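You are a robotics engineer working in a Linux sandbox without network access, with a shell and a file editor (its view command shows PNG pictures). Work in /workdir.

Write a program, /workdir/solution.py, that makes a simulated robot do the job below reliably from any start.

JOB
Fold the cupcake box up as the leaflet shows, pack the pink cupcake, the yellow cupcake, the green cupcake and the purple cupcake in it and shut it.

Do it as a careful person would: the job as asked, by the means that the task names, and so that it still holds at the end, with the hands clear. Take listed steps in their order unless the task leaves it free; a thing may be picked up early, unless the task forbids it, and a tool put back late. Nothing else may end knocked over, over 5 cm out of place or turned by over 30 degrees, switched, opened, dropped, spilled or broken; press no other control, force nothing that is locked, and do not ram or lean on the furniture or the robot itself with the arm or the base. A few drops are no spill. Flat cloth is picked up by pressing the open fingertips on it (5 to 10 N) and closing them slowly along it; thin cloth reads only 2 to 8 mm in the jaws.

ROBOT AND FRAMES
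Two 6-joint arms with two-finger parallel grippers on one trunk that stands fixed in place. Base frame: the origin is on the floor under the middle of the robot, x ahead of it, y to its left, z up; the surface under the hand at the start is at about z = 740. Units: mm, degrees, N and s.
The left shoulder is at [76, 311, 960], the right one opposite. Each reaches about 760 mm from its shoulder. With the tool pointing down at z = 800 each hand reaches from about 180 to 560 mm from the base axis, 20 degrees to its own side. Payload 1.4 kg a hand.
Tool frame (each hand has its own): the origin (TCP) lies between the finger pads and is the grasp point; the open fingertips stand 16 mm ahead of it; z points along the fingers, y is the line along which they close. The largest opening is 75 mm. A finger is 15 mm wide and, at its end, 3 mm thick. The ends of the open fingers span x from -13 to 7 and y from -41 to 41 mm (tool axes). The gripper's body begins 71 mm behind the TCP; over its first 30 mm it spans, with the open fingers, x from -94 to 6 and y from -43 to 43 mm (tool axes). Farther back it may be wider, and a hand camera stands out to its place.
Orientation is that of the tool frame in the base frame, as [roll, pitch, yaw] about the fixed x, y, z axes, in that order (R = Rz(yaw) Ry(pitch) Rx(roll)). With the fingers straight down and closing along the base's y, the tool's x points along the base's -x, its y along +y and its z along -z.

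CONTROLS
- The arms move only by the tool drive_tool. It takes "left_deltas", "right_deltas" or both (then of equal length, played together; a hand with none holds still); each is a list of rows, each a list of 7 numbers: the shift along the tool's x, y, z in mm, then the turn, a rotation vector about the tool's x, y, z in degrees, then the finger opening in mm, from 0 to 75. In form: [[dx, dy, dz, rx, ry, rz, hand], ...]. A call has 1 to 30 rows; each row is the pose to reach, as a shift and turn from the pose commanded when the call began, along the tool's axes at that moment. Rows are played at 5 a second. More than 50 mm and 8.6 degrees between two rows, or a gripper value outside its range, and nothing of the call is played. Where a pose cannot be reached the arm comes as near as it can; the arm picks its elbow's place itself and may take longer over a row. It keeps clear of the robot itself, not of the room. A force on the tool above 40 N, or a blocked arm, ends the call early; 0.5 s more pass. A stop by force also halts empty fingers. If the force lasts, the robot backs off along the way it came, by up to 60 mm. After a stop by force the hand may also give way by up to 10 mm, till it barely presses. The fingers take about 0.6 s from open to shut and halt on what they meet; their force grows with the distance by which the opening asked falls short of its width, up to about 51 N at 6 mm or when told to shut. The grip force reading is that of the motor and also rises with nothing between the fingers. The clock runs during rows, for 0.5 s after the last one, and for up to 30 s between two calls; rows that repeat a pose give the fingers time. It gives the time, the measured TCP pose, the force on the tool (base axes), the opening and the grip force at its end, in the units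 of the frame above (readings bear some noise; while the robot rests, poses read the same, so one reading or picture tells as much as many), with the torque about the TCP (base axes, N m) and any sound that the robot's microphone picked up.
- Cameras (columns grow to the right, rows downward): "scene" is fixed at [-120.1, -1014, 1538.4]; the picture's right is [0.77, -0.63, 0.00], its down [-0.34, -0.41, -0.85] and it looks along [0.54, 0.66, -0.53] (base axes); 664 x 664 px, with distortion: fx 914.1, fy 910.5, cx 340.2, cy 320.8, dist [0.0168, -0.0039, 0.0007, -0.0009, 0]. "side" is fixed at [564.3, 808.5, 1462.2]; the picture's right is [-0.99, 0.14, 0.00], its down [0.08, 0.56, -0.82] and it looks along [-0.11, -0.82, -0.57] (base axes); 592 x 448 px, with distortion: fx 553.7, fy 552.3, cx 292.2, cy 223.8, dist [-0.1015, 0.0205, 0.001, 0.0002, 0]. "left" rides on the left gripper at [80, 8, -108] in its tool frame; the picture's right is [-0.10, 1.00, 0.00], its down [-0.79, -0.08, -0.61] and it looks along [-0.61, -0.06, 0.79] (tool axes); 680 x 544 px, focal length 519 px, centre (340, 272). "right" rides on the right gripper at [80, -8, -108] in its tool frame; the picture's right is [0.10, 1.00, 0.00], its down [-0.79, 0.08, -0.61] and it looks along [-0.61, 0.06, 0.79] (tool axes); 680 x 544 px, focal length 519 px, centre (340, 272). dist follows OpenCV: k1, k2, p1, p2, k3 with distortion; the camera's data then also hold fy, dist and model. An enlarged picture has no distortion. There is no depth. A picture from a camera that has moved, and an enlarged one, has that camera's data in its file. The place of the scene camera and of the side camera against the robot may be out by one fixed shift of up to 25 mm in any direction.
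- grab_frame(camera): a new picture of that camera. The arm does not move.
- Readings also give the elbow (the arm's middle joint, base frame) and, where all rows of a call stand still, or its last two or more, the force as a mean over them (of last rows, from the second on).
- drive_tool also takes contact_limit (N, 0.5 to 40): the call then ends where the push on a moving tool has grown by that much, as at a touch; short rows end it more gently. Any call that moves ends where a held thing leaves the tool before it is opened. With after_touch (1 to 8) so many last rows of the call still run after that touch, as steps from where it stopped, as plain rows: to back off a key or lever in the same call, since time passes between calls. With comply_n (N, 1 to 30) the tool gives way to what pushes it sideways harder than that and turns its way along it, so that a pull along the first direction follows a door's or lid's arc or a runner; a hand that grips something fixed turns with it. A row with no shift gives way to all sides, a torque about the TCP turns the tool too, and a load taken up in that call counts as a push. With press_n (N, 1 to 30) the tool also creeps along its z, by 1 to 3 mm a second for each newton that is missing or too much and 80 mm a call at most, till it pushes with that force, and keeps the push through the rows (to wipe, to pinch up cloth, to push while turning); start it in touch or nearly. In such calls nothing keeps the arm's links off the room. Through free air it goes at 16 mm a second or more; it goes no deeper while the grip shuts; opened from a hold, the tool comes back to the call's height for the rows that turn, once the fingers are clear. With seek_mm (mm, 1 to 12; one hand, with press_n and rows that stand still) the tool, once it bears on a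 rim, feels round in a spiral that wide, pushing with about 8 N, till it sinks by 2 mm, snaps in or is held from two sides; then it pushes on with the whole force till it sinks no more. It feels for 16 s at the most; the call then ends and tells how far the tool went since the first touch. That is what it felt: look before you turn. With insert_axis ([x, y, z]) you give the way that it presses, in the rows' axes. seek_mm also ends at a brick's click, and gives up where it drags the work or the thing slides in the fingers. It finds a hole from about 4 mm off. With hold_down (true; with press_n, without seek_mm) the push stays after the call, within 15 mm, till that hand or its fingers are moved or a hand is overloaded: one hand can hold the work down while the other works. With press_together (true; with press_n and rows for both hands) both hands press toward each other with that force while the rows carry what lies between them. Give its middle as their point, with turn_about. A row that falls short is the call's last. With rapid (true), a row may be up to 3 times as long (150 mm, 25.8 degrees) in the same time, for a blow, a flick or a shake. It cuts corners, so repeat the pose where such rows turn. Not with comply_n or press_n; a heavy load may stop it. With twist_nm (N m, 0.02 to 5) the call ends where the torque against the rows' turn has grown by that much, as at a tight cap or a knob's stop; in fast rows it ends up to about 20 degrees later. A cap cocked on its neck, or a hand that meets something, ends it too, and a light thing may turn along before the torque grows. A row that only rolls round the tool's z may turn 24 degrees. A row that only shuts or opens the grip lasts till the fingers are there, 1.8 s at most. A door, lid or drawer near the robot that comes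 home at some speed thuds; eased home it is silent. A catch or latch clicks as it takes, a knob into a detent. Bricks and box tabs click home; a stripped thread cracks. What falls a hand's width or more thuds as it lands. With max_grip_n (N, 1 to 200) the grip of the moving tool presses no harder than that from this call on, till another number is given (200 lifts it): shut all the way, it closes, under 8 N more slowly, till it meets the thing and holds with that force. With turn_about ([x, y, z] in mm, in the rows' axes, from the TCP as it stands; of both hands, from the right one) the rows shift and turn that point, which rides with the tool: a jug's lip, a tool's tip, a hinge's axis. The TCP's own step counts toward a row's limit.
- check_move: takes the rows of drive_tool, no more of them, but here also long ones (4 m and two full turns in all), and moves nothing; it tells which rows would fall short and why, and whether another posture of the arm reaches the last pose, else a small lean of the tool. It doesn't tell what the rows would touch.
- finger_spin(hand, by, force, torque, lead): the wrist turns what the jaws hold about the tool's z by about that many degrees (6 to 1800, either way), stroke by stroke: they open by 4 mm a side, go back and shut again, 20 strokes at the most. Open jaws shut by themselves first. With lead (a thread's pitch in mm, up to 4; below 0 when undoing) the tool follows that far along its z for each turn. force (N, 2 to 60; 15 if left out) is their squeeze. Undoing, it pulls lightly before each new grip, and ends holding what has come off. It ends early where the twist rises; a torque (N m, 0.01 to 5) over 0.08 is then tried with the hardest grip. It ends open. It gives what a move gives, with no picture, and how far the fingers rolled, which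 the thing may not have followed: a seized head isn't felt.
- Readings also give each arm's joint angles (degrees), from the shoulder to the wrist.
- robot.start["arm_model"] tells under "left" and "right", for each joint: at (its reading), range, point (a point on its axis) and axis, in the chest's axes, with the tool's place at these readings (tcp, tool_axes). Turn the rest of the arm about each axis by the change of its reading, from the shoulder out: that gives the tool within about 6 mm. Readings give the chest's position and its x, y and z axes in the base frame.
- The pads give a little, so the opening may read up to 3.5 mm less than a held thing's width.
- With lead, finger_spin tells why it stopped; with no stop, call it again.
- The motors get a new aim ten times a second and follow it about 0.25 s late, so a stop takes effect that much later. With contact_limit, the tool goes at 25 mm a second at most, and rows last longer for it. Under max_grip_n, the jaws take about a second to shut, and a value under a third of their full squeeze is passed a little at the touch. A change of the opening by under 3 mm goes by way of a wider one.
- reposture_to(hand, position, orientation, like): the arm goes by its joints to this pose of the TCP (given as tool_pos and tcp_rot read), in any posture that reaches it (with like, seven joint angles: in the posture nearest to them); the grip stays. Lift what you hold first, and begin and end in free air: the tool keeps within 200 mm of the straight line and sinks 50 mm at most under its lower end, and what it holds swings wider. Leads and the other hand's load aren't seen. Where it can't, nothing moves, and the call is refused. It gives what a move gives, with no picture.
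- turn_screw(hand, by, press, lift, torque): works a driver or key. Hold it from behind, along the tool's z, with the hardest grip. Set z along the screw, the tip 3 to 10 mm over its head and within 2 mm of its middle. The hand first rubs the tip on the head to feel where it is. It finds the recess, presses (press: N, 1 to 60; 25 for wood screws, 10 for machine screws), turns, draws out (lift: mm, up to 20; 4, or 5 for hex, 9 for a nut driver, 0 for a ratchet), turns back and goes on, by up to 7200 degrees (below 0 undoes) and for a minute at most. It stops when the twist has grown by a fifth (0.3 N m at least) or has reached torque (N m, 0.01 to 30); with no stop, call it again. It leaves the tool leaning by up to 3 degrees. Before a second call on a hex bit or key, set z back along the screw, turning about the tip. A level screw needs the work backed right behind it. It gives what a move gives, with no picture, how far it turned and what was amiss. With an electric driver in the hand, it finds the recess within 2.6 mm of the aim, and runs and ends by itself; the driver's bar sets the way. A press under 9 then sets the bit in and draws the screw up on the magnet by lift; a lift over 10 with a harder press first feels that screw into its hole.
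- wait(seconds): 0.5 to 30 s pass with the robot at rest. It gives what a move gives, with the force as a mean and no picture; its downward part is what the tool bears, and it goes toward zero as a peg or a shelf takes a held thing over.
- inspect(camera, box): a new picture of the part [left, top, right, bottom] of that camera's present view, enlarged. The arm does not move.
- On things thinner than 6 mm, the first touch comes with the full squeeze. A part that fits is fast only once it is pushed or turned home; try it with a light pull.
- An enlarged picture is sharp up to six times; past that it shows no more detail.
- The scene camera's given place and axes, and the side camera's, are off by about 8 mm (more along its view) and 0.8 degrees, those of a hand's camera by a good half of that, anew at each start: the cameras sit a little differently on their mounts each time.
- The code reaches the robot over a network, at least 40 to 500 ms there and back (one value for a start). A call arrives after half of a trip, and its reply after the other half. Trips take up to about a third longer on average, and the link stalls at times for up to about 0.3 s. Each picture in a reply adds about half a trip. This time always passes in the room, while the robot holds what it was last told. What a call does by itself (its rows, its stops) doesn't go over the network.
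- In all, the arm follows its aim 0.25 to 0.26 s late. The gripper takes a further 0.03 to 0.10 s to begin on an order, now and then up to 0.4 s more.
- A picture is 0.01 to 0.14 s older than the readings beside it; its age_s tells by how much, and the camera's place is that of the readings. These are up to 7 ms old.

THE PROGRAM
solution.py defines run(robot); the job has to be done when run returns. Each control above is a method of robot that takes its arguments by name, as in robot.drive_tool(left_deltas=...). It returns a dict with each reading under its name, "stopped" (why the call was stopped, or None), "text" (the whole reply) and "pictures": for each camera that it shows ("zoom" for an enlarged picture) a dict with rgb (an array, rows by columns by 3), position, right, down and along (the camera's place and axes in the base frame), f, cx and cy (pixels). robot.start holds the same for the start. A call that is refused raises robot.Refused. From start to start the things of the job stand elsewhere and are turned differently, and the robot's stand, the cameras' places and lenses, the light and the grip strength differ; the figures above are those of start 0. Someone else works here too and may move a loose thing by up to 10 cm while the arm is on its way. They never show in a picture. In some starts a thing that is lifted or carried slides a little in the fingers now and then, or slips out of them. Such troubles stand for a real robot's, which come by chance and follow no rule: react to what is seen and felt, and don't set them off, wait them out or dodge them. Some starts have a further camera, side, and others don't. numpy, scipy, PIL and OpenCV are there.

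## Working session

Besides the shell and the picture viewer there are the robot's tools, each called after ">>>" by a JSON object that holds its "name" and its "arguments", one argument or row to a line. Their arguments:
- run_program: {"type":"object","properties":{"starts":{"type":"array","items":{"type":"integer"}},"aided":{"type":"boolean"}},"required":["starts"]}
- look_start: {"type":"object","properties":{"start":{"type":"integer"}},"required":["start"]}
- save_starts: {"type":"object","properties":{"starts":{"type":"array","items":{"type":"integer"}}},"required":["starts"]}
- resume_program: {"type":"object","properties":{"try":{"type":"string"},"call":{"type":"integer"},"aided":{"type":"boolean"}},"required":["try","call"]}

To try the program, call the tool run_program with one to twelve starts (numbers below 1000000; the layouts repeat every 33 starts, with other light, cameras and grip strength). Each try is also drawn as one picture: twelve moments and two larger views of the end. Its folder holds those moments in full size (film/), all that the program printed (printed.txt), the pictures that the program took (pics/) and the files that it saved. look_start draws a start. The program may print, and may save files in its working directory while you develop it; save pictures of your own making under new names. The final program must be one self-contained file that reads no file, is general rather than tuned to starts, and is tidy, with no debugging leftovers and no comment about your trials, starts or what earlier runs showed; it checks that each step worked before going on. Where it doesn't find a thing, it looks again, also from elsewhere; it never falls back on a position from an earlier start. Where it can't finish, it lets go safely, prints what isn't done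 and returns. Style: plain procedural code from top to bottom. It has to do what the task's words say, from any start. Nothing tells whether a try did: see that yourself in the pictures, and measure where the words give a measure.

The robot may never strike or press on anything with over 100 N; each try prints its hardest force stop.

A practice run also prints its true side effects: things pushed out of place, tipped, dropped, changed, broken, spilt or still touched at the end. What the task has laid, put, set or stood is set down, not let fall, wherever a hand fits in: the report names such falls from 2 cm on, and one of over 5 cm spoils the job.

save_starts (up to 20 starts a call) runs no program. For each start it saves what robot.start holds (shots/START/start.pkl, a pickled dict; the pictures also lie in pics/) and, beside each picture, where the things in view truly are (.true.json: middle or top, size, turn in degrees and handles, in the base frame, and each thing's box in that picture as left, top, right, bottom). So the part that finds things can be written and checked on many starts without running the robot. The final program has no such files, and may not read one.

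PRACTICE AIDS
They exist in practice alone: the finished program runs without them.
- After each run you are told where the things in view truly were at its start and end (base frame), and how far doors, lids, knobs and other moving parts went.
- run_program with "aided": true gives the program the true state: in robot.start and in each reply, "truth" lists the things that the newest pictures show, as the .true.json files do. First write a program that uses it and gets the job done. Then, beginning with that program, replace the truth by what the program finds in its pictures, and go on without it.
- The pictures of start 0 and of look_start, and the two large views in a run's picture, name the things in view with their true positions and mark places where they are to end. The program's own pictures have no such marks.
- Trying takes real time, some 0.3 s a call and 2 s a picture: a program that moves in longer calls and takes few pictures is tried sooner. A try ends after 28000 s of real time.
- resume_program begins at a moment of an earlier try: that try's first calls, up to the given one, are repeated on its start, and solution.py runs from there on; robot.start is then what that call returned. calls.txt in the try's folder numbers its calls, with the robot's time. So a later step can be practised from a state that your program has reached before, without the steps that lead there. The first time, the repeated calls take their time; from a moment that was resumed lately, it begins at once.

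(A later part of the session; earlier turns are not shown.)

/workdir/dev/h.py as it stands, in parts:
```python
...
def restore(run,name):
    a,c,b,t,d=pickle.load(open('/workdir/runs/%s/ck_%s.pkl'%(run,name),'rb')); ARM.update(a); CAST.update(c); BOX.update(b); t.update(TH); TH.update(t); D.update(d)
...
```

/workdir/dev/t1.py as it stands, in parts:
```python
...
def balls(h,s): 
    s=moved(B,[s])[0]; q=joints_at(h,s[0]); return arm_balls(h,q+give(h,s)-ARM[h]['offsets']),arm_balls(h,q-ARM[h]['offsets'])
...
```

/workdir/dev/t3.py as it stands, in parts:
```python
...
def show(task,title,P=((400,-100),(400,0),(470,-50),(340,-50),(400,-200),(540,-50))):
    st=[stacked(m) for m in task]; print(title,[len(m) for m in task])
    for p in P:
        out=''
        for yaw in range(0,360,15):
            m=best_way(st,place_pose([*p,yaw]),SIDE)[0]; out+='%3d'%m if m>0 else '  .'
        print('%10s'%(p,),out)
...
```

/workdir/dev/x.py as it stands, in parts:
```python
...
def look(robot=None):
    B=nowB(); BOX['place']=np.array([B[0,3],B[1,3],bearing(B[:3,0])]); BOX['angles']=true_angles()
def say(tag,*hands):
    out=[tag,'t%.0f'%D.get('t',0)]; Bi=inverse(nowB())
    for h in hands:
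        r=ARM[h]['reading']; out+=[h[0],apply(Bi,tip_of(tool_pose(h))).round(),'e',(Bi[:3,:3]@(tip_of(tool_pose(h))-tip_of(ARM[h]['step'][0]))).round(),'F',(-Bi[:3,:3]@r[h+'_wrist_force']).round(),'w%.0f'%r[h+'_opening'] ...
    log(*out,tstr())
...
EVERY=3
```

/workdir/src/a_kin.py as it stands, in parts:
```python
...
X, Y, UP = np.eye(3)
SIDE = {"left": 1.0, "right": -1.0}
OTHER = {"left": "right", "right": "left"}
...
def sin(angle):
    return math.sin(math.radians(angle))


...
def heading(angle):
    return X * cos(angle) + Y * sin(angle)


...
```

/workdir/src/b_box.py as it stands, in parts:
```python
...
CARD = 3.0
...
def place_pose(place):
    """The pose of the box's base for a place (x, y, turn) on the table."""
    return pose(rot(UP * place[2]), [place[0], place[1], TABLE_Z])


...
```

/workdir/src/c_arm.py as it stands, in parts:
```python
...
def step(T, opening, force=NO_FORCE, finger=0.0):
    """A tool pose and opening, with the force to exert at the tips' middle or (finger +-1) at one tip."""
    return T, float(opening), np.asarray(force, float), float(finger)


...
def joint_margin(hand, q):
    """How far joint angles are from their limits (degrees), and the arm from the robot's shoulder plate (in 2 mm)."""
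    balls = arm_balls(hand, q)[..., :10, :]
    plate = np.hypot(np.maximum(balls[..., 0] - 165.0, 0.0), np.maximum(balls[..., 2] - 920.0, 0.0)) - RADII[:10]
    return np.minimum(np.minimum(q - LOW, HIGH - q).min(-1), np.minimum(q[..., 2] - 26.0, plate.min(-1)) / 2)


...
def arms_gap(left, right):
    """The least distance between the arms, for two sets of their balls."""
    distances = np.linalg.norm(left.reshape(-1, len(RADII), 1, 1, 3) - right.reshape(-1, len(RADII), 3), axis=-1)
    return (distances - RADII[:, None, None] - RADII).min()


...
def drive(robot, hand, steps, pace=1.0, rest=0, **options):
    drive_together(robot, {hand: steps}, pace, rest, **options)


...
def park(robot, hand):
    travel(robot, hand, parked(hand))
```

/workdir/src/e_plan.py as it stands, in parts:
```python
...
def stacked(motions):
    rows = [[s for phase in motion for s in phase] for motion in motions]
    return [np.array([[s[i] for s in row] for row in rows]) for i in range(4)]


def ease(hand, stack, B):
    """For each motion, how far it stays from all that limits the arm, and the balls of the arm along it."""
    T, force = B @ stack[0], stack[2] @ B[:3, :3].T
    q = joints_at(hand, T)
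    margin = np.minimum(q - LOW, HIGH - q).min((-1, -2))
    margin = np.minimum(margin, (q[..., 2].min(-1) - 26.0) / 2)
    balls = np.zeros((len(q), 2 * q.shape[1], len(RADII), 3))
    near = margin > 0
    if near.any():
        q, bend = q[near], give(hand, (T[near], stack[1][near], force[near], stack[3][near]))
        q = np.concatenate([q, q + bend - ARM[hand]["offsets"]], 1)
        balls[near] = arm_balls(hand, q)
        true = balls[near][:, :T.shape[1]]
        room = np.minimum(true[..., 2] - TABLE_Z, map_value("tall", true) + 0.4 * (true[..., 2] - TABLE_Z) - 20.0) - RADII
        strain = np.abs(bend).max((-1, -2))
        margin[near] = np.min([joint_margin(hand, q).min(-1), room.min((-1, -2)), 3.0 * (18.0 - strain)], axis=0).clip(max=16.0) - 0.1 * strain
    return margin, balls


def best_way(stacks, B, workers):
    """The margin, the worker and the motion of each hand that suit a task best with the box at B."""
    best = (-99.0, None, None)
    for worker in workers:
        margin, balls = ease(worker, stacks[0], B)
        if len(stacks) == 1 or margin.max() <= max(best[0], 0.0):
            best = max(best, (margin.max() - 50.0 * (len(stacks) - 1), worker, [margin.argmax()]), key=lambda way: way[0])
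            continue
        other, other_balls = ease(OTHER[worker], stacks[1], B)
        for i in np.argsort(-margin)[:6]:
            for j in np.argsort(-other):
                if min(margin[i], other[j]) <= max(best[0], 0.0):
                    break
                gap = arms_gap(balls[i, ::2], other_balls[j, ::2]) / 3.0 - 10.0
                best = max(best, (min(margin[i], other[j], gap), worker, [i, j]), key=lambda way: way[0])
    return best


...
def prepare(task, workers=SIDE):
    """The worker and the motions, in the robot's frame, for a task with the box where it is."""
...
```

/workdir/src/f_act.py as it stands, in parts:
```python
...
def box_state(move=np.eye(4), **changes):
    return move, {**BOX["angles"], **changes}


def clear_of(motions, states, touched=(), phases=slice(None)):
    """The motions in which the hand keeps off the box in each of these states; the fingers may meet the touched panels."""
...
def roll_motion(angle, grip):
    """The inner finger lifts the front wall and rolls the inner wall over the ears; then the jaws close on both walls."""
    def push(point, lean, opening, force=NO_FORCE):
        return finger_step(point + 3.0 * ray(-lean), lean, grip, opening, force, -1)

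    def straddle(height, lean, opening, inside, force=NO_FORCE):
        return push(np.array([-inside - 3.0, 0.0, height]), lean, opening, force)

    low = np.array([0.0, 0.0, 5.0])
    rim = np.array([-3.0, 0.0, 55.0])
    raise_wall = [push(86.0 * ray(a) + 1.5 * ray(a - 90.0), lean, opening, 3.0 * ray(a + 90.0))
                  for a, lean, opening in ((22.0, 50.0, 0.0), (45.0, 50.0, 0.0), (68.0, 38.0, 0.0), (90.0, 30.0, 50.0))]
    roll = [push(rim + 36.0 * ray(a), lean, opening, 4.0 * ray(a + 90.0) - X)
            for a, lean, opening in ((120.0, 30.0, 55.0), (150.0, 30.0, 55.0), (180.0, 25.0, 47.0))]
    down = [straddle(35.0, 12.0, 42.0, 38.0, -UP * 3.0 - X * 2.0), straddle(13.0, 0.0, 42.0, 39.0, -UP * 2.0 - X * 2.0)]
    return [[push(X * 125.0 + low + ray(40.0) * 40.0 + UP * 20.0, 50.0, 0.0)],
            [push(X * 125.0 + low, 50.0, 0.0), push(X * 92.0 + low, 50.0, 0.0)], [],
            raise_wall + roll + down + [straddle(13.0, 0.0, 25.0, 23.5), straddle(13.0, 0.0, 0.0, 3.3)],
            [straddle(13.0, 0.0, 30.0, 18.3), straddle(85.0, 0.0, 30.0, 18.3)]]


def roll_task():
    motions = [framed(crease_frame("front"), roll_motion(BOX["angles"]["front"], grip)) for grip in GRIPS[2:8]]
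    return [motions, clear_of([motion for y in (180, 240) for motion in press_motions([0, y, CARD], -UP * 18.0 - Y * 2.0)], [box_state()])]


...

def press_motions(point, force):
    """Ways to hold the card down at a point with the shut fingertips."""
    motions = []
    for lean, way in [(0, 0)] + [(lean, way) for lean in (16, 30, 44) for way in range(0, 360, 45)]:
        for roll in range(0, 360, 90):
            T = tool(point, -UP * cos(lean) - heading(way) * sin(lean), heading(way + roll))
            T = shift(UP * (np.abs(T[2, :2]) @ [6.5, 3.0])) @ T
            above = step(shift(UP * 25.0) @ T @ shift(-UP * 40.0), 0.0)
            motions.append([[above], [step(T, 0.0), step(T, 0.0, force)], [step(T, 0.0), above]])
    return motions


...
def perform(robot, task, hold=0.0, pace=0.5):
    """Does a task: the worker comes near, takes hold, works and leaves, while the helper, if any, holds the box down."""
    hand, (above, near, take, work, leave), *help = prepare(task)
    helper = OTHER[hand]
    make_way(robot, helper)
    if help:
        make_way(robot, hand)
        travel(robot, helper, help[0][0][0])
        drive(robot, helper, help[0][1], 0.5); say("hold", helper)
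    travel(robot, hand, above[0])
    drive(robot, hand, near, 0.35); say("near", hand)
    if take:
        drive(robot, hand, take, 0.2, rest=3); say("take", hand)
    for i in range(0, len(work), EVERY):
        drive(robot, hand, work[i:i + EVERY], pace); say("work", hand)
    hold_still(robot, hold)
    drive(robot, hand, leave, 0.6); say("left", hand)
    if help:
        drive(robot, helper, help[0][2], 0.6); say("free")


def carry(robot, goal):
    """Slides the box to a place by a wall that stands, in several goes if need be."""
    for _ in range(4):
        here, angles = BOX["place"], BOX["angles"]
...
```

View /workdir/pics/leaf.png

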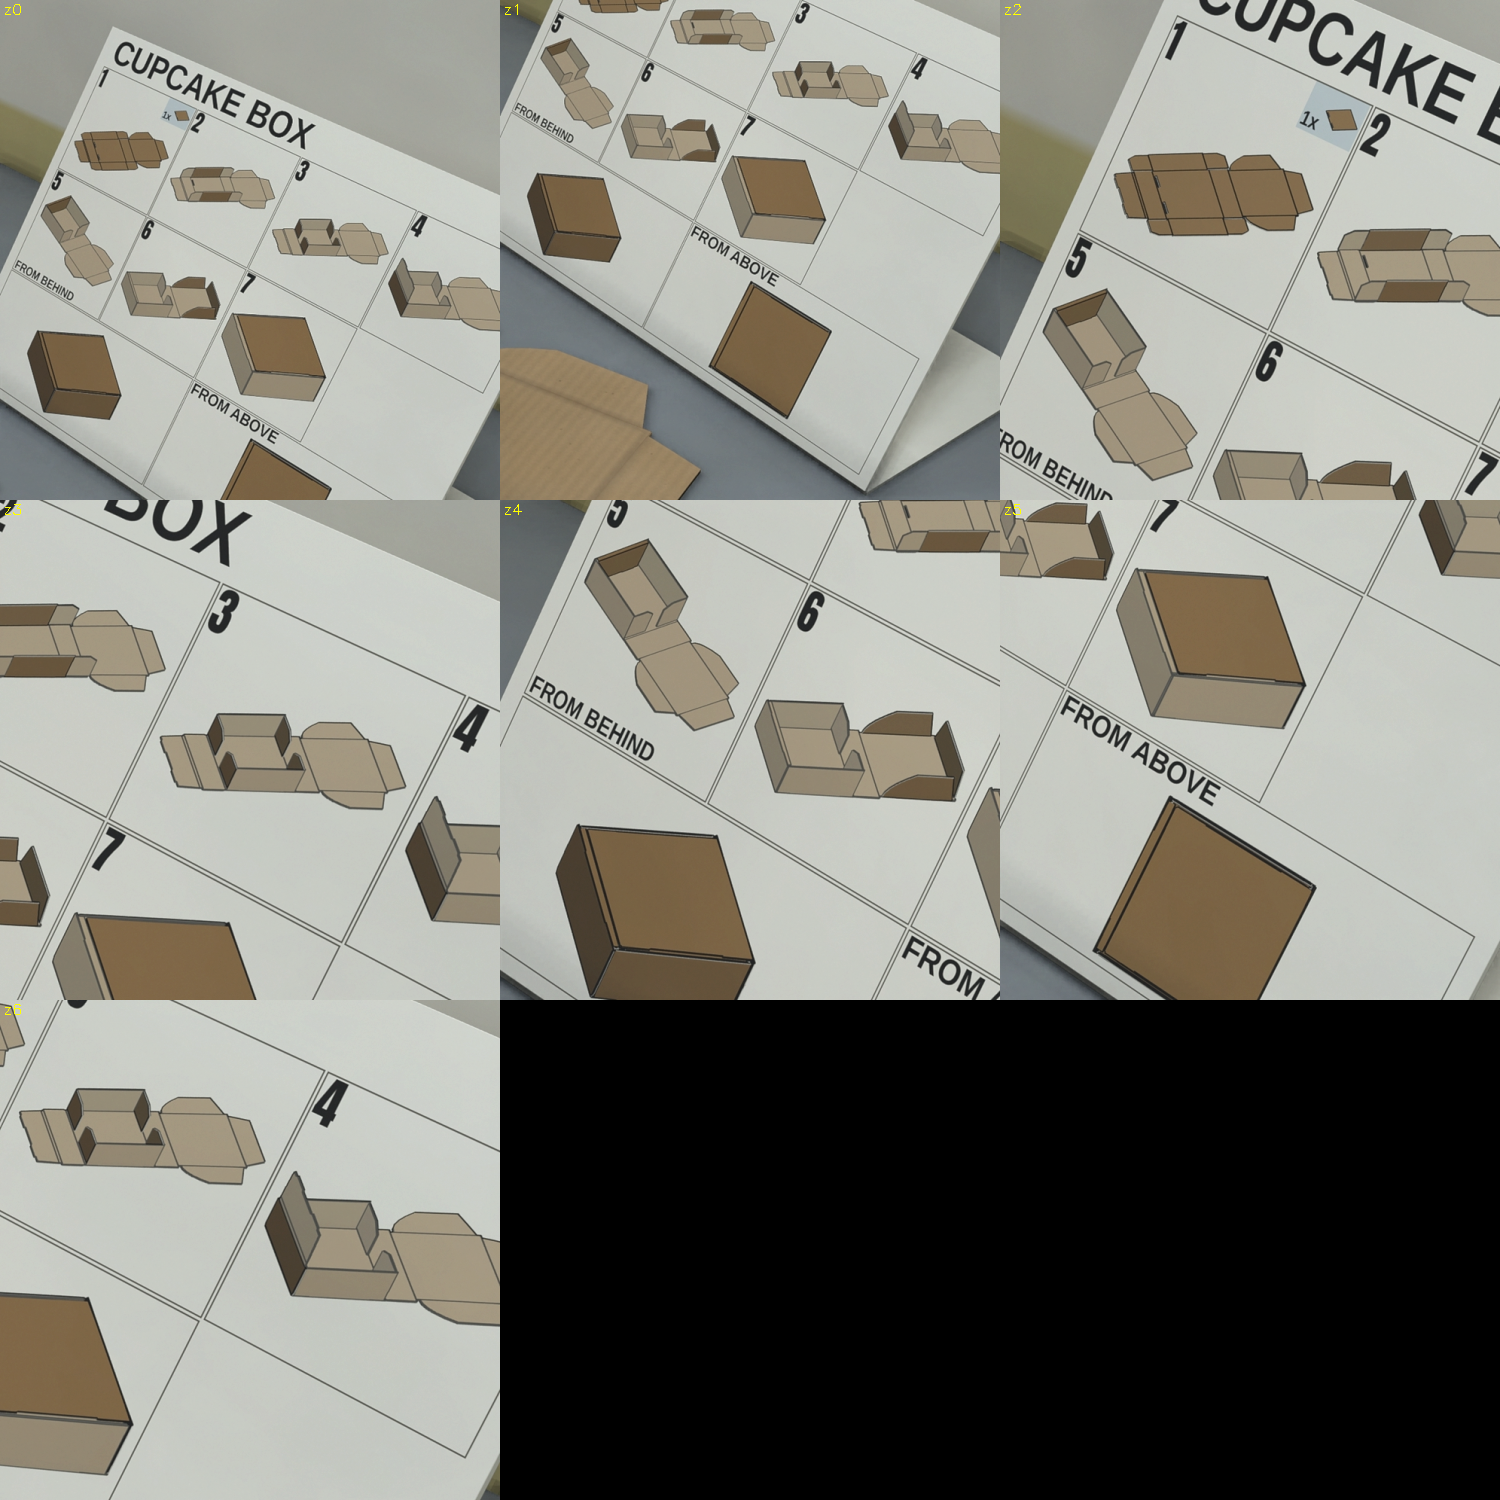

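```bash
cd /workdir; cat dev/h.py dev/x.py dev/g.py dev/e16.py dev/e15.py dev/t.py dev/t3.py mk.sh sl.sh; ls runs | tail -15
```

```text
# ================= dev harness
import pickle, json, os, time as _time
np.set_printoptions(precision=1, suppress=True, linewidth=220)
LOG=open('log.txt','w')
def log(*a): print(*a,file=LOG,flush=True)
TH={}; D={'calls':0,'n':0}
BOX=globals().get('BOX',{})
def _upd(r):
    for t in r.get('truth',[]) or []: TH[t['name'].replace('cupcake box ','')]=t
NAMES={'front wall':'front','wall top':'rim','inner wall':'inner','back wall':'back','lid':'lid','lid flap':'flap','right lid wing':'right wing','left lid wing':'left wing'}
SHORT={'front':'F','rim':'T','inner':'I','back':'B','lid':'L','flap':'P'}
def true_angles(): return {NAMES.get(k,k):t['now'] for k,t in TH.items() if 'now' in t}
def true_place(): b=TH['cupcake box']; return np.array([*b['centre'][:2],b['yaw']])
def tstr(r=None):
    if 'cupcake box' not in TH: return ''
    b=TH['cupcake box']; a=true_angles(); old=D.get('old',{}); s=''
    key=(*b['centre'],b['yaw'],b['tilt'])
    if key!=old.get('box'): s+='box(%d,%d,%d,%d t%d) '%key
    for k,v in a.items():
        if abs(v-old.get(k,0))>0.7: s+='%s=%.0f '%(SHORT.get(k) or ''.join(w[0] for w in k.split()),v); old[k]=v
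    old['box']=key; D['old']=old
    return s
class Proxy:
    def __init__(s,r): s.r=r; s.start=r.start; s.Refused=r.Refused; _upd(r.start)
    def __getattr__(s,n):
        f=getattr(s.r,n)
        def g(**k):
            r=f(**k); D['calls']+=1; _upd(r); D['t']=r.get('time',D.get('t',0)); D['last']=r
            if n=='grab_frame':
                D['n']+=1; p=r['pictures'][k['camera']]
                ok,jpg=cv2.imencode('.jpg',np.ascontiguousarray(p['rgb'][...,::-1]),[1,95]); open('s%03d.jpg'%D['n'],'wb').write(jpg.tobytes())
                pickle.dump(({a:b for a,b in p.items() if a!='rgb'},k['camera'],dict(TH),{h:{a:b for a,b in ARM[h].items() if a not in('reading','fingers')} for h in ARM},dict(CAST),dict(BOX)),open('s%03d.pkl'%D['n'],'wb'))
            if n in('drive_tool','wait'):
                odd=[l for l in r['text'].split('\n') if not l.startswith(('left_','right_','time','chest')) and 'joints allow' not in l]
                if odd: log('   ODD',str(odd)[:300])
            return r
        return g
def say(tag,*hands):
    out=[tag,'t%.0f'%D.get('t',0)]
    Bi=inverse(place_pose(true_place())) if 'cupcake box' in TH else np.eye(4)
    for h in hands:
        r=ARM[h]['reading']; out+=[h[0],apply(Bi,tip_of(tool_pose(h))).round(),'F',(-Bi[:3,:3]@r[h+'_wrist_force']).round(),'w%.0f'%r[h+'_opening']]
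    log(*out,tstr())
def mark(name):
    pickle.dump((ARM,CAST,BOX,TH,D),open('ck_%s.pkl'%name,'wb')); log('MARK',name,'call',D['calls'])
def restore(run,name):
    a,c,b,t,d=pickle.load(open('/workdir/runs/%s/ck_%s.pkl'%(run,name),'rb')); ARM.update(a); CAST.update(c); BOX.update(b); t.update(TH); TH.update(t); D.update(d)
def zoom(robot,cam,P,half=170):
    c=pickle.load(open('/workdir/shots/%d/start.pkl'%D['start'],'rb'))['pictures'][cam]
    d=np.asarray(P,float)-c['position']; z=d@c['along']; u=np.array([c['f']*(d@c['right'])/z+c['cx'],c['f']*(d@c['down'])/z+c['cy']]); hh=half*c['f']/z
    H,W=c['rgb'].shape[:2]; u=np.clip(u,hh,[W-hh,H-hh]); D['z']=D.get('z',0)+1
    r=robot.inspect(camera=cam,box=[int(u[0]-hh),int(u[1]-hh),int(u[0]+hh),int(u[1]+hh)]); cv2.imwrite('z%02d.jpg'%D['z'],np.ascontiguousarray(r['pictures']['zoom']['rgb'][...,::-1]))
def nowB(): return BOX['W'] @ place_pose(true_place())
def look(robot=None):
    B=nowB(); BOX['place']=np.array([B[0,3],B[1,3],bearing(B[:3,0])]); BOX['angles']=true_angles()
def say(tag,*hands):
    out=[tag,'t%.0f'%D.get('t',0)]; Bi=inverse(nowB())
    for h in hands:
        r=ARM[h]['reading']; out+=[h[0],apply(Bi,tip_of(tool_pose(h))).round(),'e',(Bi[:3,:3]@(tip_of(tool_pose(h))-tip_of(ARM[h]['step'][0]))).round(),'F',(-Bi[:3,:3]@r[h+'_wrist_force']).round(),'w%.0f'%r[h+'_opening']]
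    log(*out,tstr())
def fixed_map():
    P=np.indices(MAP_SHAPE).transpose(1,2,0)*MAP_CELL+MAP_CORNER
    MAP['table']=np.minimum(P[...,0]-300,400-P[...,1])
    stand=(P[...,0]>700)&(P[...,1]<0)&(P[...,1]>-460)
    MAP['tall']=ndimage.distance_transform_edt(~stand)*4; o=stand.copy()
    for k,t in TH.items():
        if k.endswith('cupcake'): o|=np.linalg.norm(P-np.array(t.get('centre',t.get('top')))[:2],axis=-1)<24
    MAP['clear']=ndimage.distance_transform_edt(~o)*4
def drag2(robot, to, points={'left':(30,-160),'right':(-40,110)}):
    look(); a = BOX['place']; to = np.array(to, float); to[2] = a[2] + wrap(to[2] - a[2])
    plans = {}
    for h, P in points.items():
        path = [apply(place_pose(a + (to - a) * t), [*P, 3.5]) for t in np.linspace(0, 1, 7)]
        T = [upright(h, p, 15) for p in path]; log(h, reach_margin(h, np.array(T)))
        plans[h] = [step(T[0], 0), step(T[0], 0, -UP * 7)] + [step(t, 0, -UP * 7 + 3.4 * unit(q - p)) for t, p, q in zip(T[1:], path, path[1:])] + [step(T[-1], 0), step(shift(UP * 80) @ T[-1], 0)]
        travel(robot, h, step(shift(UP * 80) @ T[0], 0))
    drive_together(robot, plans, .4); say('dragged', *points); look()
def begin(robot,run,name):
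    robot=Proxy(robot); restore(run,name); fixed_map(); look(); return robot
def guarded(f):
    def g(robot):
        try: f(robot)
        except Trouble as e: log('TROUBLE',e); say('end')
    return g
def job(robot,make,*a,hold=0,pace=.5,move=True,**k):
    look(); t=_time.time(); task=make(*a,**k); log('==',make.__name__,a,[len(x) for x in task])
    if move:
        rest=[[-60,0,0],[60,0,0]]
        p=best_place([task],np.array(rest)); log('   place',BOX['place'].round(),'->',p.round(),'%.1fs'%(_time.time()-t))
        carry(robot,p); task=make(*a,**k)
    perform(robot,task,hold,pace); look()
EVERY=3
run=guarded(run)
EVERY=1
def run(robot):
    robot=begin(robot,'051_start10','front'); D['start']=10
    job(robot,roll_task,pace=.3,hold=2); mark('roll')
    park(robot,'left'); park(robot,'right'); zoom(robot,'scene',apply(nowB(),[0,-30,30]),130); zoom(robot,'side',apply(nowB(),[0,-30,30]),130)
def run(robot):
    robot=Proxy(robot); start_arms(robot); rng=np.random.default_rng(1); out=[]
    for h in SIDE: park(robot,h)
    def rnd(h,p):
        while 1:
            T=tool(p,*leaning(heading(rng.uniform(0,360)),rng.uniform(0,35),0,1)); T=T@pose(rot(UP*rng.uniform(-180,180)),NO_FORCE)
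            q=joint_angles(h,T)
            if min((q-LOW).min(),(HIGH-q).min(),q[2]-30)>3: return T
            p=p+rng.normal(size=3)*[3,3,0]+(np.array([350,100*SIDE[h],p[2]])-p)*.01
    def row(h,T):
        Dd=inverse(ARM[h]['aim'])@T; return [*map(float,Dd[:3,3]),*map(float,rot_vector(Dd[:3,:3])),0.]
    for i in range(900):
        if i<650:
            c=np.array([rng.uniform(330,480),rng.uniform(-200,200),rng.uniform(720,800)]); d=heading(rng.uniform(-20,200))*rng.uniform(50,120)
            T={'left':rnd('left',c+d+UP*rng.uniform(-30,30)),'right':rnd('right',c-d)}
        else:
            h=('left','right')[i%2]; T={h:rnd(h,np.array([rng.uniform(120,290),rng.uniform(-100,420)*SIDE[h],rng.uniform(740,900)]))}
        rows={}
        for h in T:
            P=route(h,ARM[h]['aim'],T[h],120); P=[P[int(k)] for k in np.linspace(0,len(P)-1,4)[1:]]+[T[h]]
            rows[h+'_deltas']=[row(h,p) for p in P]
        try: r=robot.check_move(**rows)
        except Exception as e: log(str(e)[:100]); continue
        out.append((T,r['text']))
        if i<6 or 650<=i<656: log(r['text'][:600])
    pickle.dump(out,open('cm.pkl','wb'))
import sys,os; os.chdir('/tmp')
exec(''.join(open(f).read() for f in sorted(__import__('glob').glob('/workdir/src/[a-f]*.py'))+['/workdir/dev/h.py','/workdir/dev/x.py']))
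LOG=sys.stdout
exec(open('/workdir/dev/t.py').read())
restore('049_start10','ears'); fixed_map(); look(); MAP['tall'][:]=999
def show(task,title,P=((400,-100),(400,0),(470,-50),(340,-50),(400,-200),(540,-50))):
    st=[stacked(m) for m in task]; print(title,[len(m) for m in task])
    for p in P:
        out=''
        for yaw in range(0,360,15):
            m=best_way(st,place_pose([*p,yaw]),SIDE)[0]; out+='%3d'%m if m>0 else '  .'
        print('%10s'%(p,),out)
print(' '*11+''.join('%3d'%(r//10) for r in range(0,360,15)))
if __name__=='__main__':
  for top in (35,45):
    t=tilt_task('front',('left side','right side'),45,top); show(t,top); 
  show(t[:1],'w'); show(t[1:],'h')
#!/bin/bash
cd /workdir; cat src/[a-f]*.py dev/h.py "$@" dev/g.py > solution.py; python -m py_compile solution.py
#!/bin/bash
cd /workdir; d=$(ls -d runs/* | tail -${2:-1} | head -1); cat $d/log.txt | sed 's/\.0\b//g; s/\. / /g; s/\.\]/]/g; s/  */ /g; s/, /,/g; s/\[ /[/g; s/-0\b\([] ]\)/0\1/g' | cut -c1-${1:-170}
038_start10
039_start10
040_start10
041_start10
042_start10
043_start10
044_start10
045_start10
046_start10
047_start10
048_start10
049_start10
050_start10
051_start10
052_start10
```

```bash
cd /workdir; cat src/d_see.py dev/x_cal.py
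```

```text
# ---------------------------------------------------------------- pictures

CARD_COLOUR = np.array([0.47, 0.18])  # log(R/B) and log(R/G), against the grey table
CAST = {}


def view_of(picture, camera):
    """A picture without distortion, with its colours measured against grey, and its camera's true pose."""
    K = np.array([[picture["f"], 0, picture["cx"] - 0.5], [0, picture.get("fy", picture["f"]), picture["cy"] - 0.5], [0, 0, 1.0]])
    rgb = picture["rgb"]
    if picture.get("dist") is not None:
        rgb = cv2.undistort(rgb, K, np.asarray(picture["dist"], float))
    rgb = cv2.GaussianBlur(rgb.astype(np.float32), (0, 0), 0.8) + 2.0
    view = {"K": K, "C": camera_pose(picture), "value": rgb.mean(-1), "seen": np.ones(rgb.shape[:2], bool), "rgb": rgb}
    if camera in ARM:
        arm = ARM[camera]
        view["read"] = view["C"] @ inverse(arm["given mount"])
        view["C"] = corrected(camera, view["read"]) @ arm["mount"]
        if arm["fingers"] is not None:
            view["seen"] = ~arm["fingers"]
    colour = np.log(rgb[..., :1] / rgb[..., [2, 1]])
    if camera not in CAST:
        middle = cv2.warpPerspective(np.ones((100, 150), np.uint8), table_homography(view, (300, -450), 4.0), rgb.shape[1::-1])
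        grey = (np.abs(colour) < [0.27, 0.16]).all(-1) & (view["value"] > 75) & (view["value"] < 200)
        grey = grey & (middle > 0) if (grey & (middle > 0)).sum() > 1500 else grey
        CAST[camera] = np.median(colour[grey], axis=0) if grey.any() else np.zeros(2)
    view["colour"] = colour - CAST[camera].astype(np.float32)
    warm, red = view["colour"][..., 0], view["colour"][..., 1]
    view["card"] = (warm > 0.3) & (warm < 0.72) & (np.abs(red - 0.4 * warm) < 0.04) & (view["value"] > 35)
    return view


def grab(robot, camera):
    return view_of(robot.grab_frame(camera=camera)["pictures"][camera], camera)


def project(view, points, C=None):
    local = apply(inverse(view["C"] if C is None else C), points) @ view["K"].T
    return local[..., :2] / np.maximum(local[..., 2:], 1.0)


def table_homography(view, corner, cell, height=0.0):
    """Takes a map's column (along y) and row (along x) to the picture's pixels."""
    to_world = np.array([[0, cell, corner[0]], [cell, 0, corner[1]], [0, 0, TABLE_Z + height], [0, 0, 1.0]])
    return view["K"] @ inverse(view["C"])[:3] @ to_world


MAP_CORNER, MAP_CELL, MAP_SHAPE = np.array([-100.0, -900.0]), 4.0, (325, 425)


def from_above(view, image, height=0.0):
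    """An image of this view drawn on the map of the table; zero where the camera does not see."""
    H = table_homography(view, MAP_CORNER, MAP_CELL, height)
    rows, columns = np.indices(MAP_SHAPE)
    ahead = H[2, 0] * columns + H[2, 1] * rows + H[2, 2] > 50.0
    return ahead * cv2.warpPerspective(image.astype(np.float32) * view["seen"], H, MAP_SHAPE[::-1],
                                       flags=cv2.INTER_LINEAR | cv2.WARP_INVERSE_MAP)


def sample(image, pixels, outside=0.0):
    return ndimage.map_coordinates(image, [pixels[..., 1], pixels[..., 0]], order=1, cval=outside, output=float)


def find_blank(views, near=None, radius=60.0, turns=range(-180, 180, 4)):
    """The place where the flat blank's outline best fits the card in these views, and how well (1 at most)."""
    evidence = sum(from_above(v, 2.0 * v["card"] - (v["value"] > 65), CARD) for v in views)
    evidence = np.clip(evidence, -1, 1).astype(np.float32)
    allowed = np.ones(MAP_SHAPE, bool)
    if near is not None:
        allowed = np.linalg.norm(np.indices(MAP_SHAPE).transpose(1, 2, 0) * MAP_CELL + MAP_CORNER - near[:2], axis=-1) < radius
    best = (-1.0, None)
    for angle in turns:
        shape = np.zeros((191, 191), np.uint8)
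        for panel in PANELS.values():
            cells = (panel["outline"] @ rot(UP * angle).T)[:, 1::-1] / MAP_CELL + 95
            cv2.fillPoly(shape, [np.round(cells * 16).astype(np.int32)], 1, shift=4)
        inner = shape - cv2.erode(shape, np.ones((13, 13), np.uint8)) * 0.7
        template = (inner - (cv2.dilate(shape, np.ones((11, 11), np.uint8)) - shape)).astype(np.float32)
        score = cv2.filter2D(evidence, -1, template, borderType=cv2.BORDER_CONSTANT) * allowed / np.abs(template).sum()
        cell = np.unravel_index(score.argmax(), MAP_SHAPE)
        if score[cell] > best[0]:
            best = (score[cell], np.array([*(MAP_CORNER + MAP_CELL * np.array(cell)), angle]))
    return best[1], best[0]


def panel_edges(panel, spacing=4.0):
    """Points along a flat panel's outline, and the way out at each."""
    points, normals = [], []
    for a, b in zip(panel["outline"], np.roll(panel["outline"], -1, 0)):
        length = np.linalg.norm(b - a)
        for along in np.arange(3.0, length - 2.5, spacing) if length > 9 else []:
            points.append(a + (b - a) * along / length)
            normals.append(np.cross(b - a, UP) / length)
    return np.array(points).reshape(-1, 3), np.array(normals).reshape(-1, 3)


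EDGES = {name: panel_edges(panel) for name, panel in PANELS.items()}


def silhouette(view, place, angles):
    mask = np.zeros(view["value"].shape, np.uint8)
    for name, panel in PANELS.items():
        corners = np.vstack([panel["outline"] + UP * CARD / 2, panel["outline"] - UP * CARD / 2])
        pixels = project(view, apply(place_pose(place) @ folded(name, angles), corners))
        cv2.fillConvexPoly(mask, cv2.convexHull(np.round(np.clip(pixels, -3000, 3000) * 16).astype(np.int32)), 1, shift=4)
    return mask


def outline_matches(view, place, angles, reach):
    """Points of the box's silhouette, each with the pixel, within reach, where card gives way to table."""
    mask = silhouette(view, place, angles)
    warmth = view["rgb"][..., 0] - view["rgb"][..., 2]
    span = np.arange(-reach - 3, reach + 3.1, 0.5)
    matches, expected = {}, 0
    for name, (points, normals) in EDGES.items():
        T = place_pose(place) @ folded(name, angles)
        pixels = project(view, apply(T, points))
        along = project(view, apply(T, points + np.cross(UP, normals))) - pixels
        across = along[:, ::-1] * [1, -1] / np.maximum(np.linalg.norm(along, axis=1, keepdims=True), 1e-6)
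        across *= np.where(sample(mask, pixels + 7 * across) > sample(mask, pixels - 7 * across), -1, 1)[:, None]
        outward = ((project(view, apply(T, points + UP)) - pixels) * across).sum(1)
        points = points + np.sign(outward)[:, None] * UP * CARD / 2
        pixels = project(view, apply(T, points))
        line = pixels[:, None] + span[None, :, None] * across[:, None]
        free = (sample(mask, pixels[:, None] + np.linspace(3, max(reach, 9), 4)[None, :, None] * across[:, None]).max(1) < 0.5)
        free &= sample(view["seen"], line[:, ::4]).min(1) > 0.99
        if not free.any():
            continue
        line, points, pixels, across = line[free], points[free], pixels[free], across[free]
        profile = sample(warmth, line)
        fall = (profile[:, :-4] - profile[:, 4:])[:, 4:-4]
        fall *= (sample(view["card"], line)[:, :-12] > 0.5) & (sample(view["colour"][..., 0], line)[:, 12:] < 0.25)
        peak = np.clip(fall.argmax(1), 1, fall.shape[1] - 2)
        before, top, after = (fall[np.arange(len(peak)), peak + i] for i in (-1, 0, 1))
        offset = span[6:-6][peak] + np.clip(0.25 * (before - after) / np.minimum(before - 2 * top + after, -1e-6), -0.25, 0.25)
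        good = top > 7
        matches[name] = (points[good], (pixels + offset[:, None] * across)[good], across[good])
        expected += free.sum()
    return matches, expected


def outline_errors(view, matches, place, angles, C):
    B = place_pose(place)
    return np.concatenate([np.zeros(0)] + [((project(view, apply(B @ folded(name, angles), points), C) - pixels) * across).sum(1)
                                           for name, (points, pixels, across) in matches.items()])


def fit_camera(view, place):
    """Moves the view's camera till the flat blank fits its picture. Returns the matches, or None if it does not fit."""
    for reach in (30, 18, 9, 5, 3):
        matches, expected = outline_matches(view, place, {}, reach)

        def errors(x):
            C = view["C"] @ pose(rot(x[:3]), x[3:])
            return np.r_[outline_errors(view, matches, place, {}, C), x[:3] * 0.5, x[3:] * 0.1]

        fit = least_squares(errors, np.zeros(6), loss="cauchy", f_scale=max(reach / 8, 0.6))
        view["C"] = view["C"] @ pose(rot(fit.x[:3]), fit.x[3:])
    close = (np.abs(fit.fun[:-6]) < 1.0).sum()
    return matches if close > max(70, 0.55 * expected) else None


def find_fingers(views):
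    """The mask of a hand's own open fingers, dark in all its views, and the pixels of their tips."""
    relative = np.max([v["value"] / np.median(v["value"][:180]) for v in views], axis=0)
    dark = ndimage.binary_opening(relative < 0.62, iterations=2)
    mask, tips = np.zeros(dark.shape, np.uint8), []
    for left, right in ((0, 340), (340, 680)):
        labels = ndimage.label(dark[110:420, left:right])[0]
        if not labels.any():
            return None, None
        rows, columns = np.nonzero(labels == np.bincount(labels.ravel())[1:].argmax() + 1)
        pixels = np.stack([columns + left, rows + 110], 1)
        cv2.fillConvexPoly(mask, cv2.convexHull(np.vstack([pixels, [[left * 2, 420]]]).astype(np.int32)), 1)
        tips.append([pixels[rows <= rows.min() + 3, 0].mean(), rows.min() + 109.5])
    mask[410:] = 1
    return ndimage.binary_dilation(mask, iterations=5), np.array(tips)


def calibrate(sightings, tips, place):
    """Fits each arm's joint offsets, base and camera mount, and the blank's place, to fitted views of the blank."""
    spread = np.array([2.0] * 6 + [0.4] * 3 + [3.5] * 3 + [0.5] * 3 + [8.0, 8.0, 4.0])

    def errors(x):
        out = [x[:36]]
        for hand, values in zip(SIDE, x[:36].reshape(2, 18) * spread):
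            arm = ARM[hand]
            arm["offsets"] = values[:6]
            arm["mount"] = arm["given mount"] @ pose(rot(values[6:9]), values[9:12])
            arm["base"] = shift(values[15:]) @ turn(shoulder(hand), values[12:15])
            for view, seen_from in sightings[hand]:
                T = place_pose(place + x[36:]) @ seen_from @ inverse(arm["mount"])
                model = corrected(hand, view["read"])
                out += [(tip_of(T) - tip_of(model)) / 1.5, rot_vector(T[:3, :3] @ model[:3, :3].T) / 0.35]
            if tips[hand] is not None:
                pixels = project(sightings[hand][0][0], [[6.5, -39.0, 16.0], [6.5, 39.0, 16.0]], arm["mount"])
                out.append((pixels - tips[hand]).ravel() / 2.0)
        return np.concatenate(out)

    x = least_squares(errors, np.zeros(39), loss="soft_l1", f_scale=2.0, max_nfev=25).x
    errors(x)
    return place + x[36:]


def viewpoints(hand, target, distance):
    """Reachable tool poses whose camera sees the target above the fingers."""
    poses = []
    for angle in range(-180, 180, 20):
        for pitch in (-20, 0, 20):
            for roll in (-25, 0, 25):
                T = pose(rot(UP * angle) @ rot(X * roll) @ rot(Y * pitch) @ tool(NO_FORCE, -UP, X)[:3, :3], NO_FORCE)
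                poses.append(shift(target - apply(T @ ARM[hand]["mount"], distance * unit([0.0, -0.27, 1.0]))) @ T)
    poses = np.array(poses)
    return poses[reach_margin(hand, poses) > 8.0]
def shown(hand, poses, points):
    """The share of the points that each tool pose's camera sees past the fingers."""
    C = poses @ ARM[hand]["mount"]
    local = np.einsum("nji,nkj->nki", C[:, :3, :3], points[None] - C[:, None, :3, 3])
    u, v = (local[..., i] / np.maximum(local[..., 2], 1.0) * 519.0 for i in (0, 1))
    fingers = (v > -100) & (np.abs(u) > 115) & (np.abs(u) < 270 + v)
    return ((np.abs(u) < 320) & (v > -255) & (v < 125) & ~fingers).mean(1)


def calibration_poses(hand, place, count=6):
    B = place_pose(place)
    outline = apply(B, np.vstack([points for name, (points, _) in EDGES.items() if name not in ("base", "back", "lid")]))[::5]
    poses = np.vstack([viewpoints(hand, apply(B, [0, y, 0]), d) for y in (-120, 0, 120, 240) for d in (300, 380, 480)])
    tips = tip_of(poses)
    poses = poses[(tips[:, 2] > TABLE_Z + 110) & (tips[:, 0] < 560) & (tips[:, 1] * SIDE[hand] > -220)]
    merit = np.minimum(shown(hand, poses, outline), 0.6) - (tip_of(poses)[:, 2] - TABLE_Z) / 1000.0
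    poses = poses[merit > merit.max() - 0.2]
    q = joint_angles(hand, poses)
    chosen = [int(merit[merit > merit.max() - 0.2].argmax())]
    while len(chosen) < count:
        apart = np.linalg.norm((q[:, None] - q[chosen]) * [1, 1, 1, 1, 1, 0.5], axis=-1).min(1)
        chosen.append(int(apart.argmax()))
    return poses[sorted(chosen, key=lambda i: q[i, 5])]


def survey(robot, place):
    sightings, tips = {}, {}
    for hand in SIDE:
        views = []
        for T in calibration_poses(hand, place):
            travel(robot, hand, step(T, OPEN))
            views.append(grab(robot, hand))
        park(robot, hand)
        ARM[hand]["fingers"], tips[hand] = find_fingers(views)
        sightings[hand] = []
        for view in views:
            view["seen"] = ~ARM[hand]["fingers"]
            found, q = find_blank([view], place, 90.0, place[2] + np.arange(-10, 11, 2))
            m = fit_camera(view, found)
            log(hand, joint_angles(hand, view["read"]).round(), found, '%.2f' % q, m and sum(len(x[0]) for x in m.values()))
            if m:
                sightings[hand].append((view, inverse(place_pose(found)) @ view["C"]))
    place = calibrate(sightings, tips, place)
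    for hand in SIDE:
        log(hand, ARM[hand]['offsets'], (inverse(ARM[hand]['given mount']) @ ARM[hand]['mount'])[:3, 3], ARM[hand]['base'][:3,3])
        for view, S in sightings[hand]:
            T = place_pose(place) @ S @ inverse(ARM[hand]['mount']); M = corrected(hand, view['read'])
            log('   ', tip_of(T) - tip_of(M), rot_vector(T[:3, :3] @ M[:3, :3].T), 'raw', tip_of(T) - tip_of(view['read']))
    return place
```

```bash
cd /workdir; ./sl.sh 200; ls runs/052_start10 runs/052_start10/film | head -40; nproc; free -g | head -2
```

```text
== roll_task () [6,166]
 place [400 -61 -25] -> [440 -60 -10] 0.2s
 way left [0] margin 16
near t607 l [-81 -35 36] e [-2 0 1] F [1 0 -1] w40 
take t609 l [-79 -35 36] e [0 -1 1] F [0 -1 0] w2 box(409,-74,742,-27 t0) 
work t610 l [-78 -32 37] e [-1 0 2] F [1 0 1] w2 box(415,-76,742,-24 t0) 
work t611 l [-79 -32 36] e [-2 -2 2] F [0 0 0] w2 box(425,-78,742,-20 t0) 
work t612 l [-79 -32 36] e [-2 -2 1] F [3 -2 0] w2 box(435,-78,742,-16 t0) 
work t613 l [-78 -33 37] e [-2 -1 2] F [-1 1 0] w2 box(445,-77,742,-13 t0) 
left t614 l [-81 -15 81] e [1 -2 0] F [-2 2 1] w40 box(446,-77,742,-13 t0) 
 way right [5,91] margin 15
hold t624 l [-2 241 -2] e [-2 1 -6] F [-1 -2 -18] w0 box(446,-77,741,-13 t0) 
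near t630 r [2 -179 6] e [2 -2 1] F [0 2 0] w0 box(446,-77,742,-13 t0) I=1 T=2 F=14 
work t632 r [4 -162 38] e [4 4 7] F [-1 2 1] w0 box(446,-77,750,-13 t5) I=3 T=3 F=21 B=4 L=1 
work t633 r [3 -142 70] e [3 6 10] F [-1 2 1] w0 box(446,-76,758,-13 t10) I=5 T=6 F=28 B=6 L=3 
work t635 r [6 -115 88] e [6 6 8] F [-1 2 0] w0 box(446,-75,764,-13 t13) I=6 T=7 F=42 B=9 L=4 
work t636 r [2 -111 80] e [2 2 4] F [0 4 0] w50 box(447,-72,777,-13 t20) I=3 T=4 F=54 B=13 L=8 
work t637 r [1 -97 74] e [0 -4 0] F [1 6 -1] w54 box(447,-72,773,-13 t19) I=1 T=1 F=91 lfe=92 B=15 L=5 
work t638 r [0 -104 47] e [-1 -29 -14] F [1 10 -3] w54 box(446,-76,755,-13 t10) lfe=95 rfe=93 B=10 L=0 
work t640 r [-2 -107 28] e [-2 -40 -19] F [0 9 -1] w47 box(446,-77,743,-13 t1) lfe=97 rfe=95 
work t642 r [-2 -101 28] e [-3 -36 -5] F [0 7 -5] w41 box(445,-76,741,-13 t0) I=4 T=6 F=99 lfe=132 ls=72 rfe=146 
work t644 r [-1 -96 31] e [-3 -32 14] F [2 9 -10] w41 T=7 F=109 lfe=152 ls=62 rfe=152 
work t644 r [0 -91 28] e [-1 -20 11] F [1 4 -8] w25 T=6 F=108 lfe=146 ls=61 rfe=146 
work t646 r [3 -82 22] e [1 -3 6] F [0 0 -2] w0 I=8 T=10 F=106 lfe=136 rfe=136 
left t650 r [1 -91 85] e [1 -9 -3] F [0 1 1] w30 box(446,-73,768,-13 t15) I=2 T=3 F=92 lfe=96 ls=69 rfe=96 L=7 
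free t652 box(456,-19,741,-16 t0) T=2 F=69 lfe=91 rfe=93 B=0 L=0 
MARK roll call 240
runs/052_start10:
calls.txt
ck_roll.pkl
film
film.png
log.txt
pics
printed.txt
solution.py
z01.jpg
z02.jpg

runs/052_start10/film:
00_555s.png
01_555s.png
02_584s.png
03_584s.png
04_584s.png
05_619s.png
06_619s.png
07_652s.png
08_652s.png
09_652s.png
10_659s.png
11_659s.png
2
               total        used        free      shared  buff/cache   available
Mem:               3           0           3           0           0           3
```

```bash
cd /workdir; python - <<'E'
import re
s=open('src/f_act.py').read()
s=s.replace('''    return [motions, clear_of([motion for y in (180, 240) for motion in press_motions([0, y, CARD], -UP * 18.0 - Y * 2.0)], [box_state()])]
''','''    return [motions, clear_of([motion for x in (-30, 0, 30) for motion in press_motions([x, 36, CARD], -UP * 20.0, 0.35)], [box_state()])]
''')
s=s.replace('''def press_motions(point, force):
    """Ways to hold the card down at a point with the shut fingertips."""''','''def press_motions(point, force, along=0.0):
    """Ways to hold the card down at a point with the shut fingertips; the force leans by a share of the tool's lean."""''')
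s=s.replace('''            motions.append([[above], [step(T, 0.0), step(T, 0.0, force)], [step(T, 0.0), above]])''','''            push = force + heading(way) * force[2] * sin(lean * along)
            motions.append([[above], [step(T, 0.0), step(T, 0.0, push)], [step(T, 0.0), above]])''')
open('src/f_act.py','w').write(s)
E
cat > dev/t4.py <<'E'
__name__='x'; exec(open('/workdir/dev/t3.py').read())
restore('051_start10','front'); look()
show(roll_task(),'roll')
E
python dev/t4.py
```

```text
             0  1  3  4  6  7  9 10 12 13 15 16 18 19 21 22 24 25 27 28 30 31 33 34
roll [6, 97]
(400, -100)   .  .  .  .  .  .  .  .  .  .  .  .  .  .  .  .  .  .  .  .  .  .  .  .
  (400, 0)   .  .  .  .  .  .  .  .  .  .  .  .  .  .  .  .  .  .  .  .  .  .  .  .
(470, -50)   .  .  .  .  .  .  .  .  .  .  .  .  .  .  .  .  .  .  .  .  .  .  .  .
(340, -50)   .  .  .  .  .  .  .  .  .  .  .  .  .  .  .  .  .  .  .  .  .  .  .  .
(400, -200)   .  .  .  .  .  .  .  .  .  .  .  .  .  .  .  .  .  .  .  .  .  .  .  .
(540, -50)   .  .  .  .  .  .  .  .  .  .  .  .  .  .  .  .  .  .  .  .  .  .  .  .
```

```bash
cd /workdir; cat > dev/t4.py <<'E'
__name__='x'; exec(open('/workdir/dev/t3.py').read())
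restore('051_start10','front'); look()
def gaps(task,title,P=((400,-100),(400,0),(470,-50),(340,-50),(540,-50))):
    st=[stacked(m) for m in task]; print(title,[len(m) for m in task])
    for p in P:
        out=''
        for yaw in range(0,360,15):
            B=place_pose([*p,yaw]); best=-99
            for w in SIDE:
                m,b=ease(w,st[0],B); m2,b2=ease(OTHER[w],st[1],B)
                for i in np.nonzero(m>2)[0]:
                    for j in np.nonzero(m2>2)[0]:
                        best=max(best,arms_gap(b[i,::2],b2[j,::2]))
            out+='%3d'%best if best>-99 else '  .'
        print('%10s'%(p,),out)
t=roll_task()
gaps(t,'roll'); show(t[:1],'w'); show(t[1:],'h')
E
python dev/t4.py
```

```text
             0  1  3  4  6  7  9 10 12 13 15 16 18 19 21 22 24 25 27 28 30 31 33 34
roll [6, 97]
(400, -100)  15  8  .  .  .  .  .  .  .  .  1  8  5  0  .  .  .  .  .  .  .  .  . 11
  (400, 0)  14 17  .  .  .  .  .  .  .  .  3  6 10  4  .  .  .  .  .  .  .  .  . 11
(470, -50)  14  5  .  .  .  .  .  .  .  .  .  2  8  7  2  .  .  .  .  .  .  .  9 10
(340, -50)  15 19  8  .  .  .  .  .  .  .  2  2  5  .  .  .  .  .  .  .  .  .  .  .
(540, -50)   2  .  .  .  .  .  .  .  .  .  .  .  4-10-18  .  .  .  .  .  .  7 10  6
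w [6]
(400, -100)  15 15  .  .  .  .  .  .  .  . 11 15 15  7  .  .  .  .  .  .  .  .  .  8
  (400, 0)  15 15  .  .  .  .  .  .  .  .  3 15 15  7  .  .  .  .  .  .  .  .  .  9
(470, -50)  15  9  .  .  .  .  .  .  .  .  . 15 15 15  7  .  .  .  .  .  .  .  9 15
(340, -50)   9 15 13  .  .  .  .  .  .  . 15 15  7  .  .  .  .  .  .  .  .  .  .  .
(400, -200)  15  .  .  .  .  .  .  .  .  .  .  .  2  .  .  .  .  .  .  .  .  .  .  8
(540, -50)  15  .  .  .  .  .  .  .  .  .  .  .  4  8  8  .  .  .  .  .  .  9 15 15
h [97]
(400, -100)  15 15 15 15 15 15 15 15 15 15 15 15 15 15 15 15 15 15 15 15 15 15 15 15
  (400, 0)  15 15 15 15 15 15 15 15 15 15 15 15 15 15 15 15 15 15 15 15 15 15 15 15
(470, -50)  15 15 15 15 15 15 15 15 15 15 15 15 15 15 15 15 15 15 15 15 15 15 15 15
(340, -50)  15 15 15 15 15 15 15 15 15 15 15 15 15 15 15 15 15 15 15 15 15 15 15 15
(400, -200)  15 15 15 15 15 15 15 15 15 15 15 15 15 15 15 15 15 15 15 15 15 15 15 15
(540, -50)  15 15 15 15 15 15 15 15 15 15 15 15 15 15 15 15 15 15 15 15 15 15 15 15
```

```bash
cd /workdir; python - <<'E'
s=open('src/f_act.py').read()
s=s.replace('''            raise_wall + roll + down + [straddle(13.0, 0.0, 25.0, 23.5), straddle(13.0, 0.0, 0.0, 3.3)],
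            [straddle(13.0, 0.0, 30.0, 18.3), straddle(85.0, 0.0, 30.0, 18.3)]]''','''            raise_wall + roll, [],
            down + [straddle(13.0, 0.0, 25.0, 23.5), straddle(13.0, 0.0, 0.0, 3.3), straddle(13.0, 0.0, 30.0, 18.3), straddle(85.0, 0.0, 30.0, 18.3)]]''')
s=s.replace('''    hand, (above, near, take, work, leave), *help = prepare(task)''','''    hand, (above, near, take, work, leave, *alone), *help = prepare(task)''')
s=s.replace('''    drive(robot, hand, leave, 0.6); say("left", hand)
    if help:
        drive(robot, helper, help[0][2], 0.6); say("free")
''','''    drive(robot, hand, leave, 0.6); say("left", hand)
    if help:
        drive(robot, helper, help[0][2], 0.6); say("free")
    for steps in alone:
        park(robot, helper)
        for i in range(0, len(steps), EVERY):
            drive(robot, hand, steps[i:i + EVERY], pace); say("alone", hand)
''')
open('src/f_act.py','w').write(s)
s=open('src/e_plan.py').read()
s=s.replace('''    return [np.array([[s[i] for s in row] for row in rows]) for i in range(4)]''','''    return [np.array([[s[i] for s in row] for row in rows]) for i in range(4)] + [sum(map(len, motions[0][:5]))]''')
s=s.replace('''        margin[near] = np.min([joint_margin(hand, q).min(-1), room.min((-1, -2)), 3.0 * (18.0 - strain)], axis=0).clip(max=16.0) - 0.1 * strain
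    return margin, balls''','''        margin[near] = np.min([joint_margin(hand, q).min(-1), room.min((-1, -2)), 3.0 * (18.0 - strain)], axis=0).clip(max=16.0) - 0.1 * strain
    return margin, balls[:, np.arange(balls.shape[1]) % T.shape[1] < stack[4]]''')
s=s.replace("arms_gap(balls[i, ::2], other_balls[j, ::2])","arms_gap(balls[i], other_balls[j])")
open('src/e_plan.py','w').write(s)
E
sed -i 's/arms_gap(b\[i,::2\],b2\[j,::2\])/arms_gap(b[i],b2[j])/; s/; show(t\[:1\].*//' dev/t4.py; python dev/t4.py
```

```text
             0  1  3  4  6  7  9 10 12 13 15 16 18 19 21 22 24 25 27 28 30 31 33 34
roll [6, 97]
(400, -100)  58 60  .  .  .  .  .  .  .  . 59 63 67 55  .  .  .  .  .  .  .  .  . 48
  (400, 0)  60 61  .  .  .  .  .  .  .  . 61 64 68 56  .  .  .  .  .  .  .  .  . 50
(470, -50)  58 59  .  .  .  .  .  .  .  .  . 60 65 70 36  .  .  .  .  .  .  . 25 59
(340, -50)  59 61 64  .  .  .  .  .  .  . 62 65 69  .  .  .  .  .  .  .  .  .  .  .
(540, -50)  58  .  .  .  .  .  .  .  .  .  .  . 62 37 40  .  .  .  .  .  . 22 24 27
```

```bash
cd /workdir; ./mk.sh dev/x.py dev/e16.py
```

```text
(no output)
```

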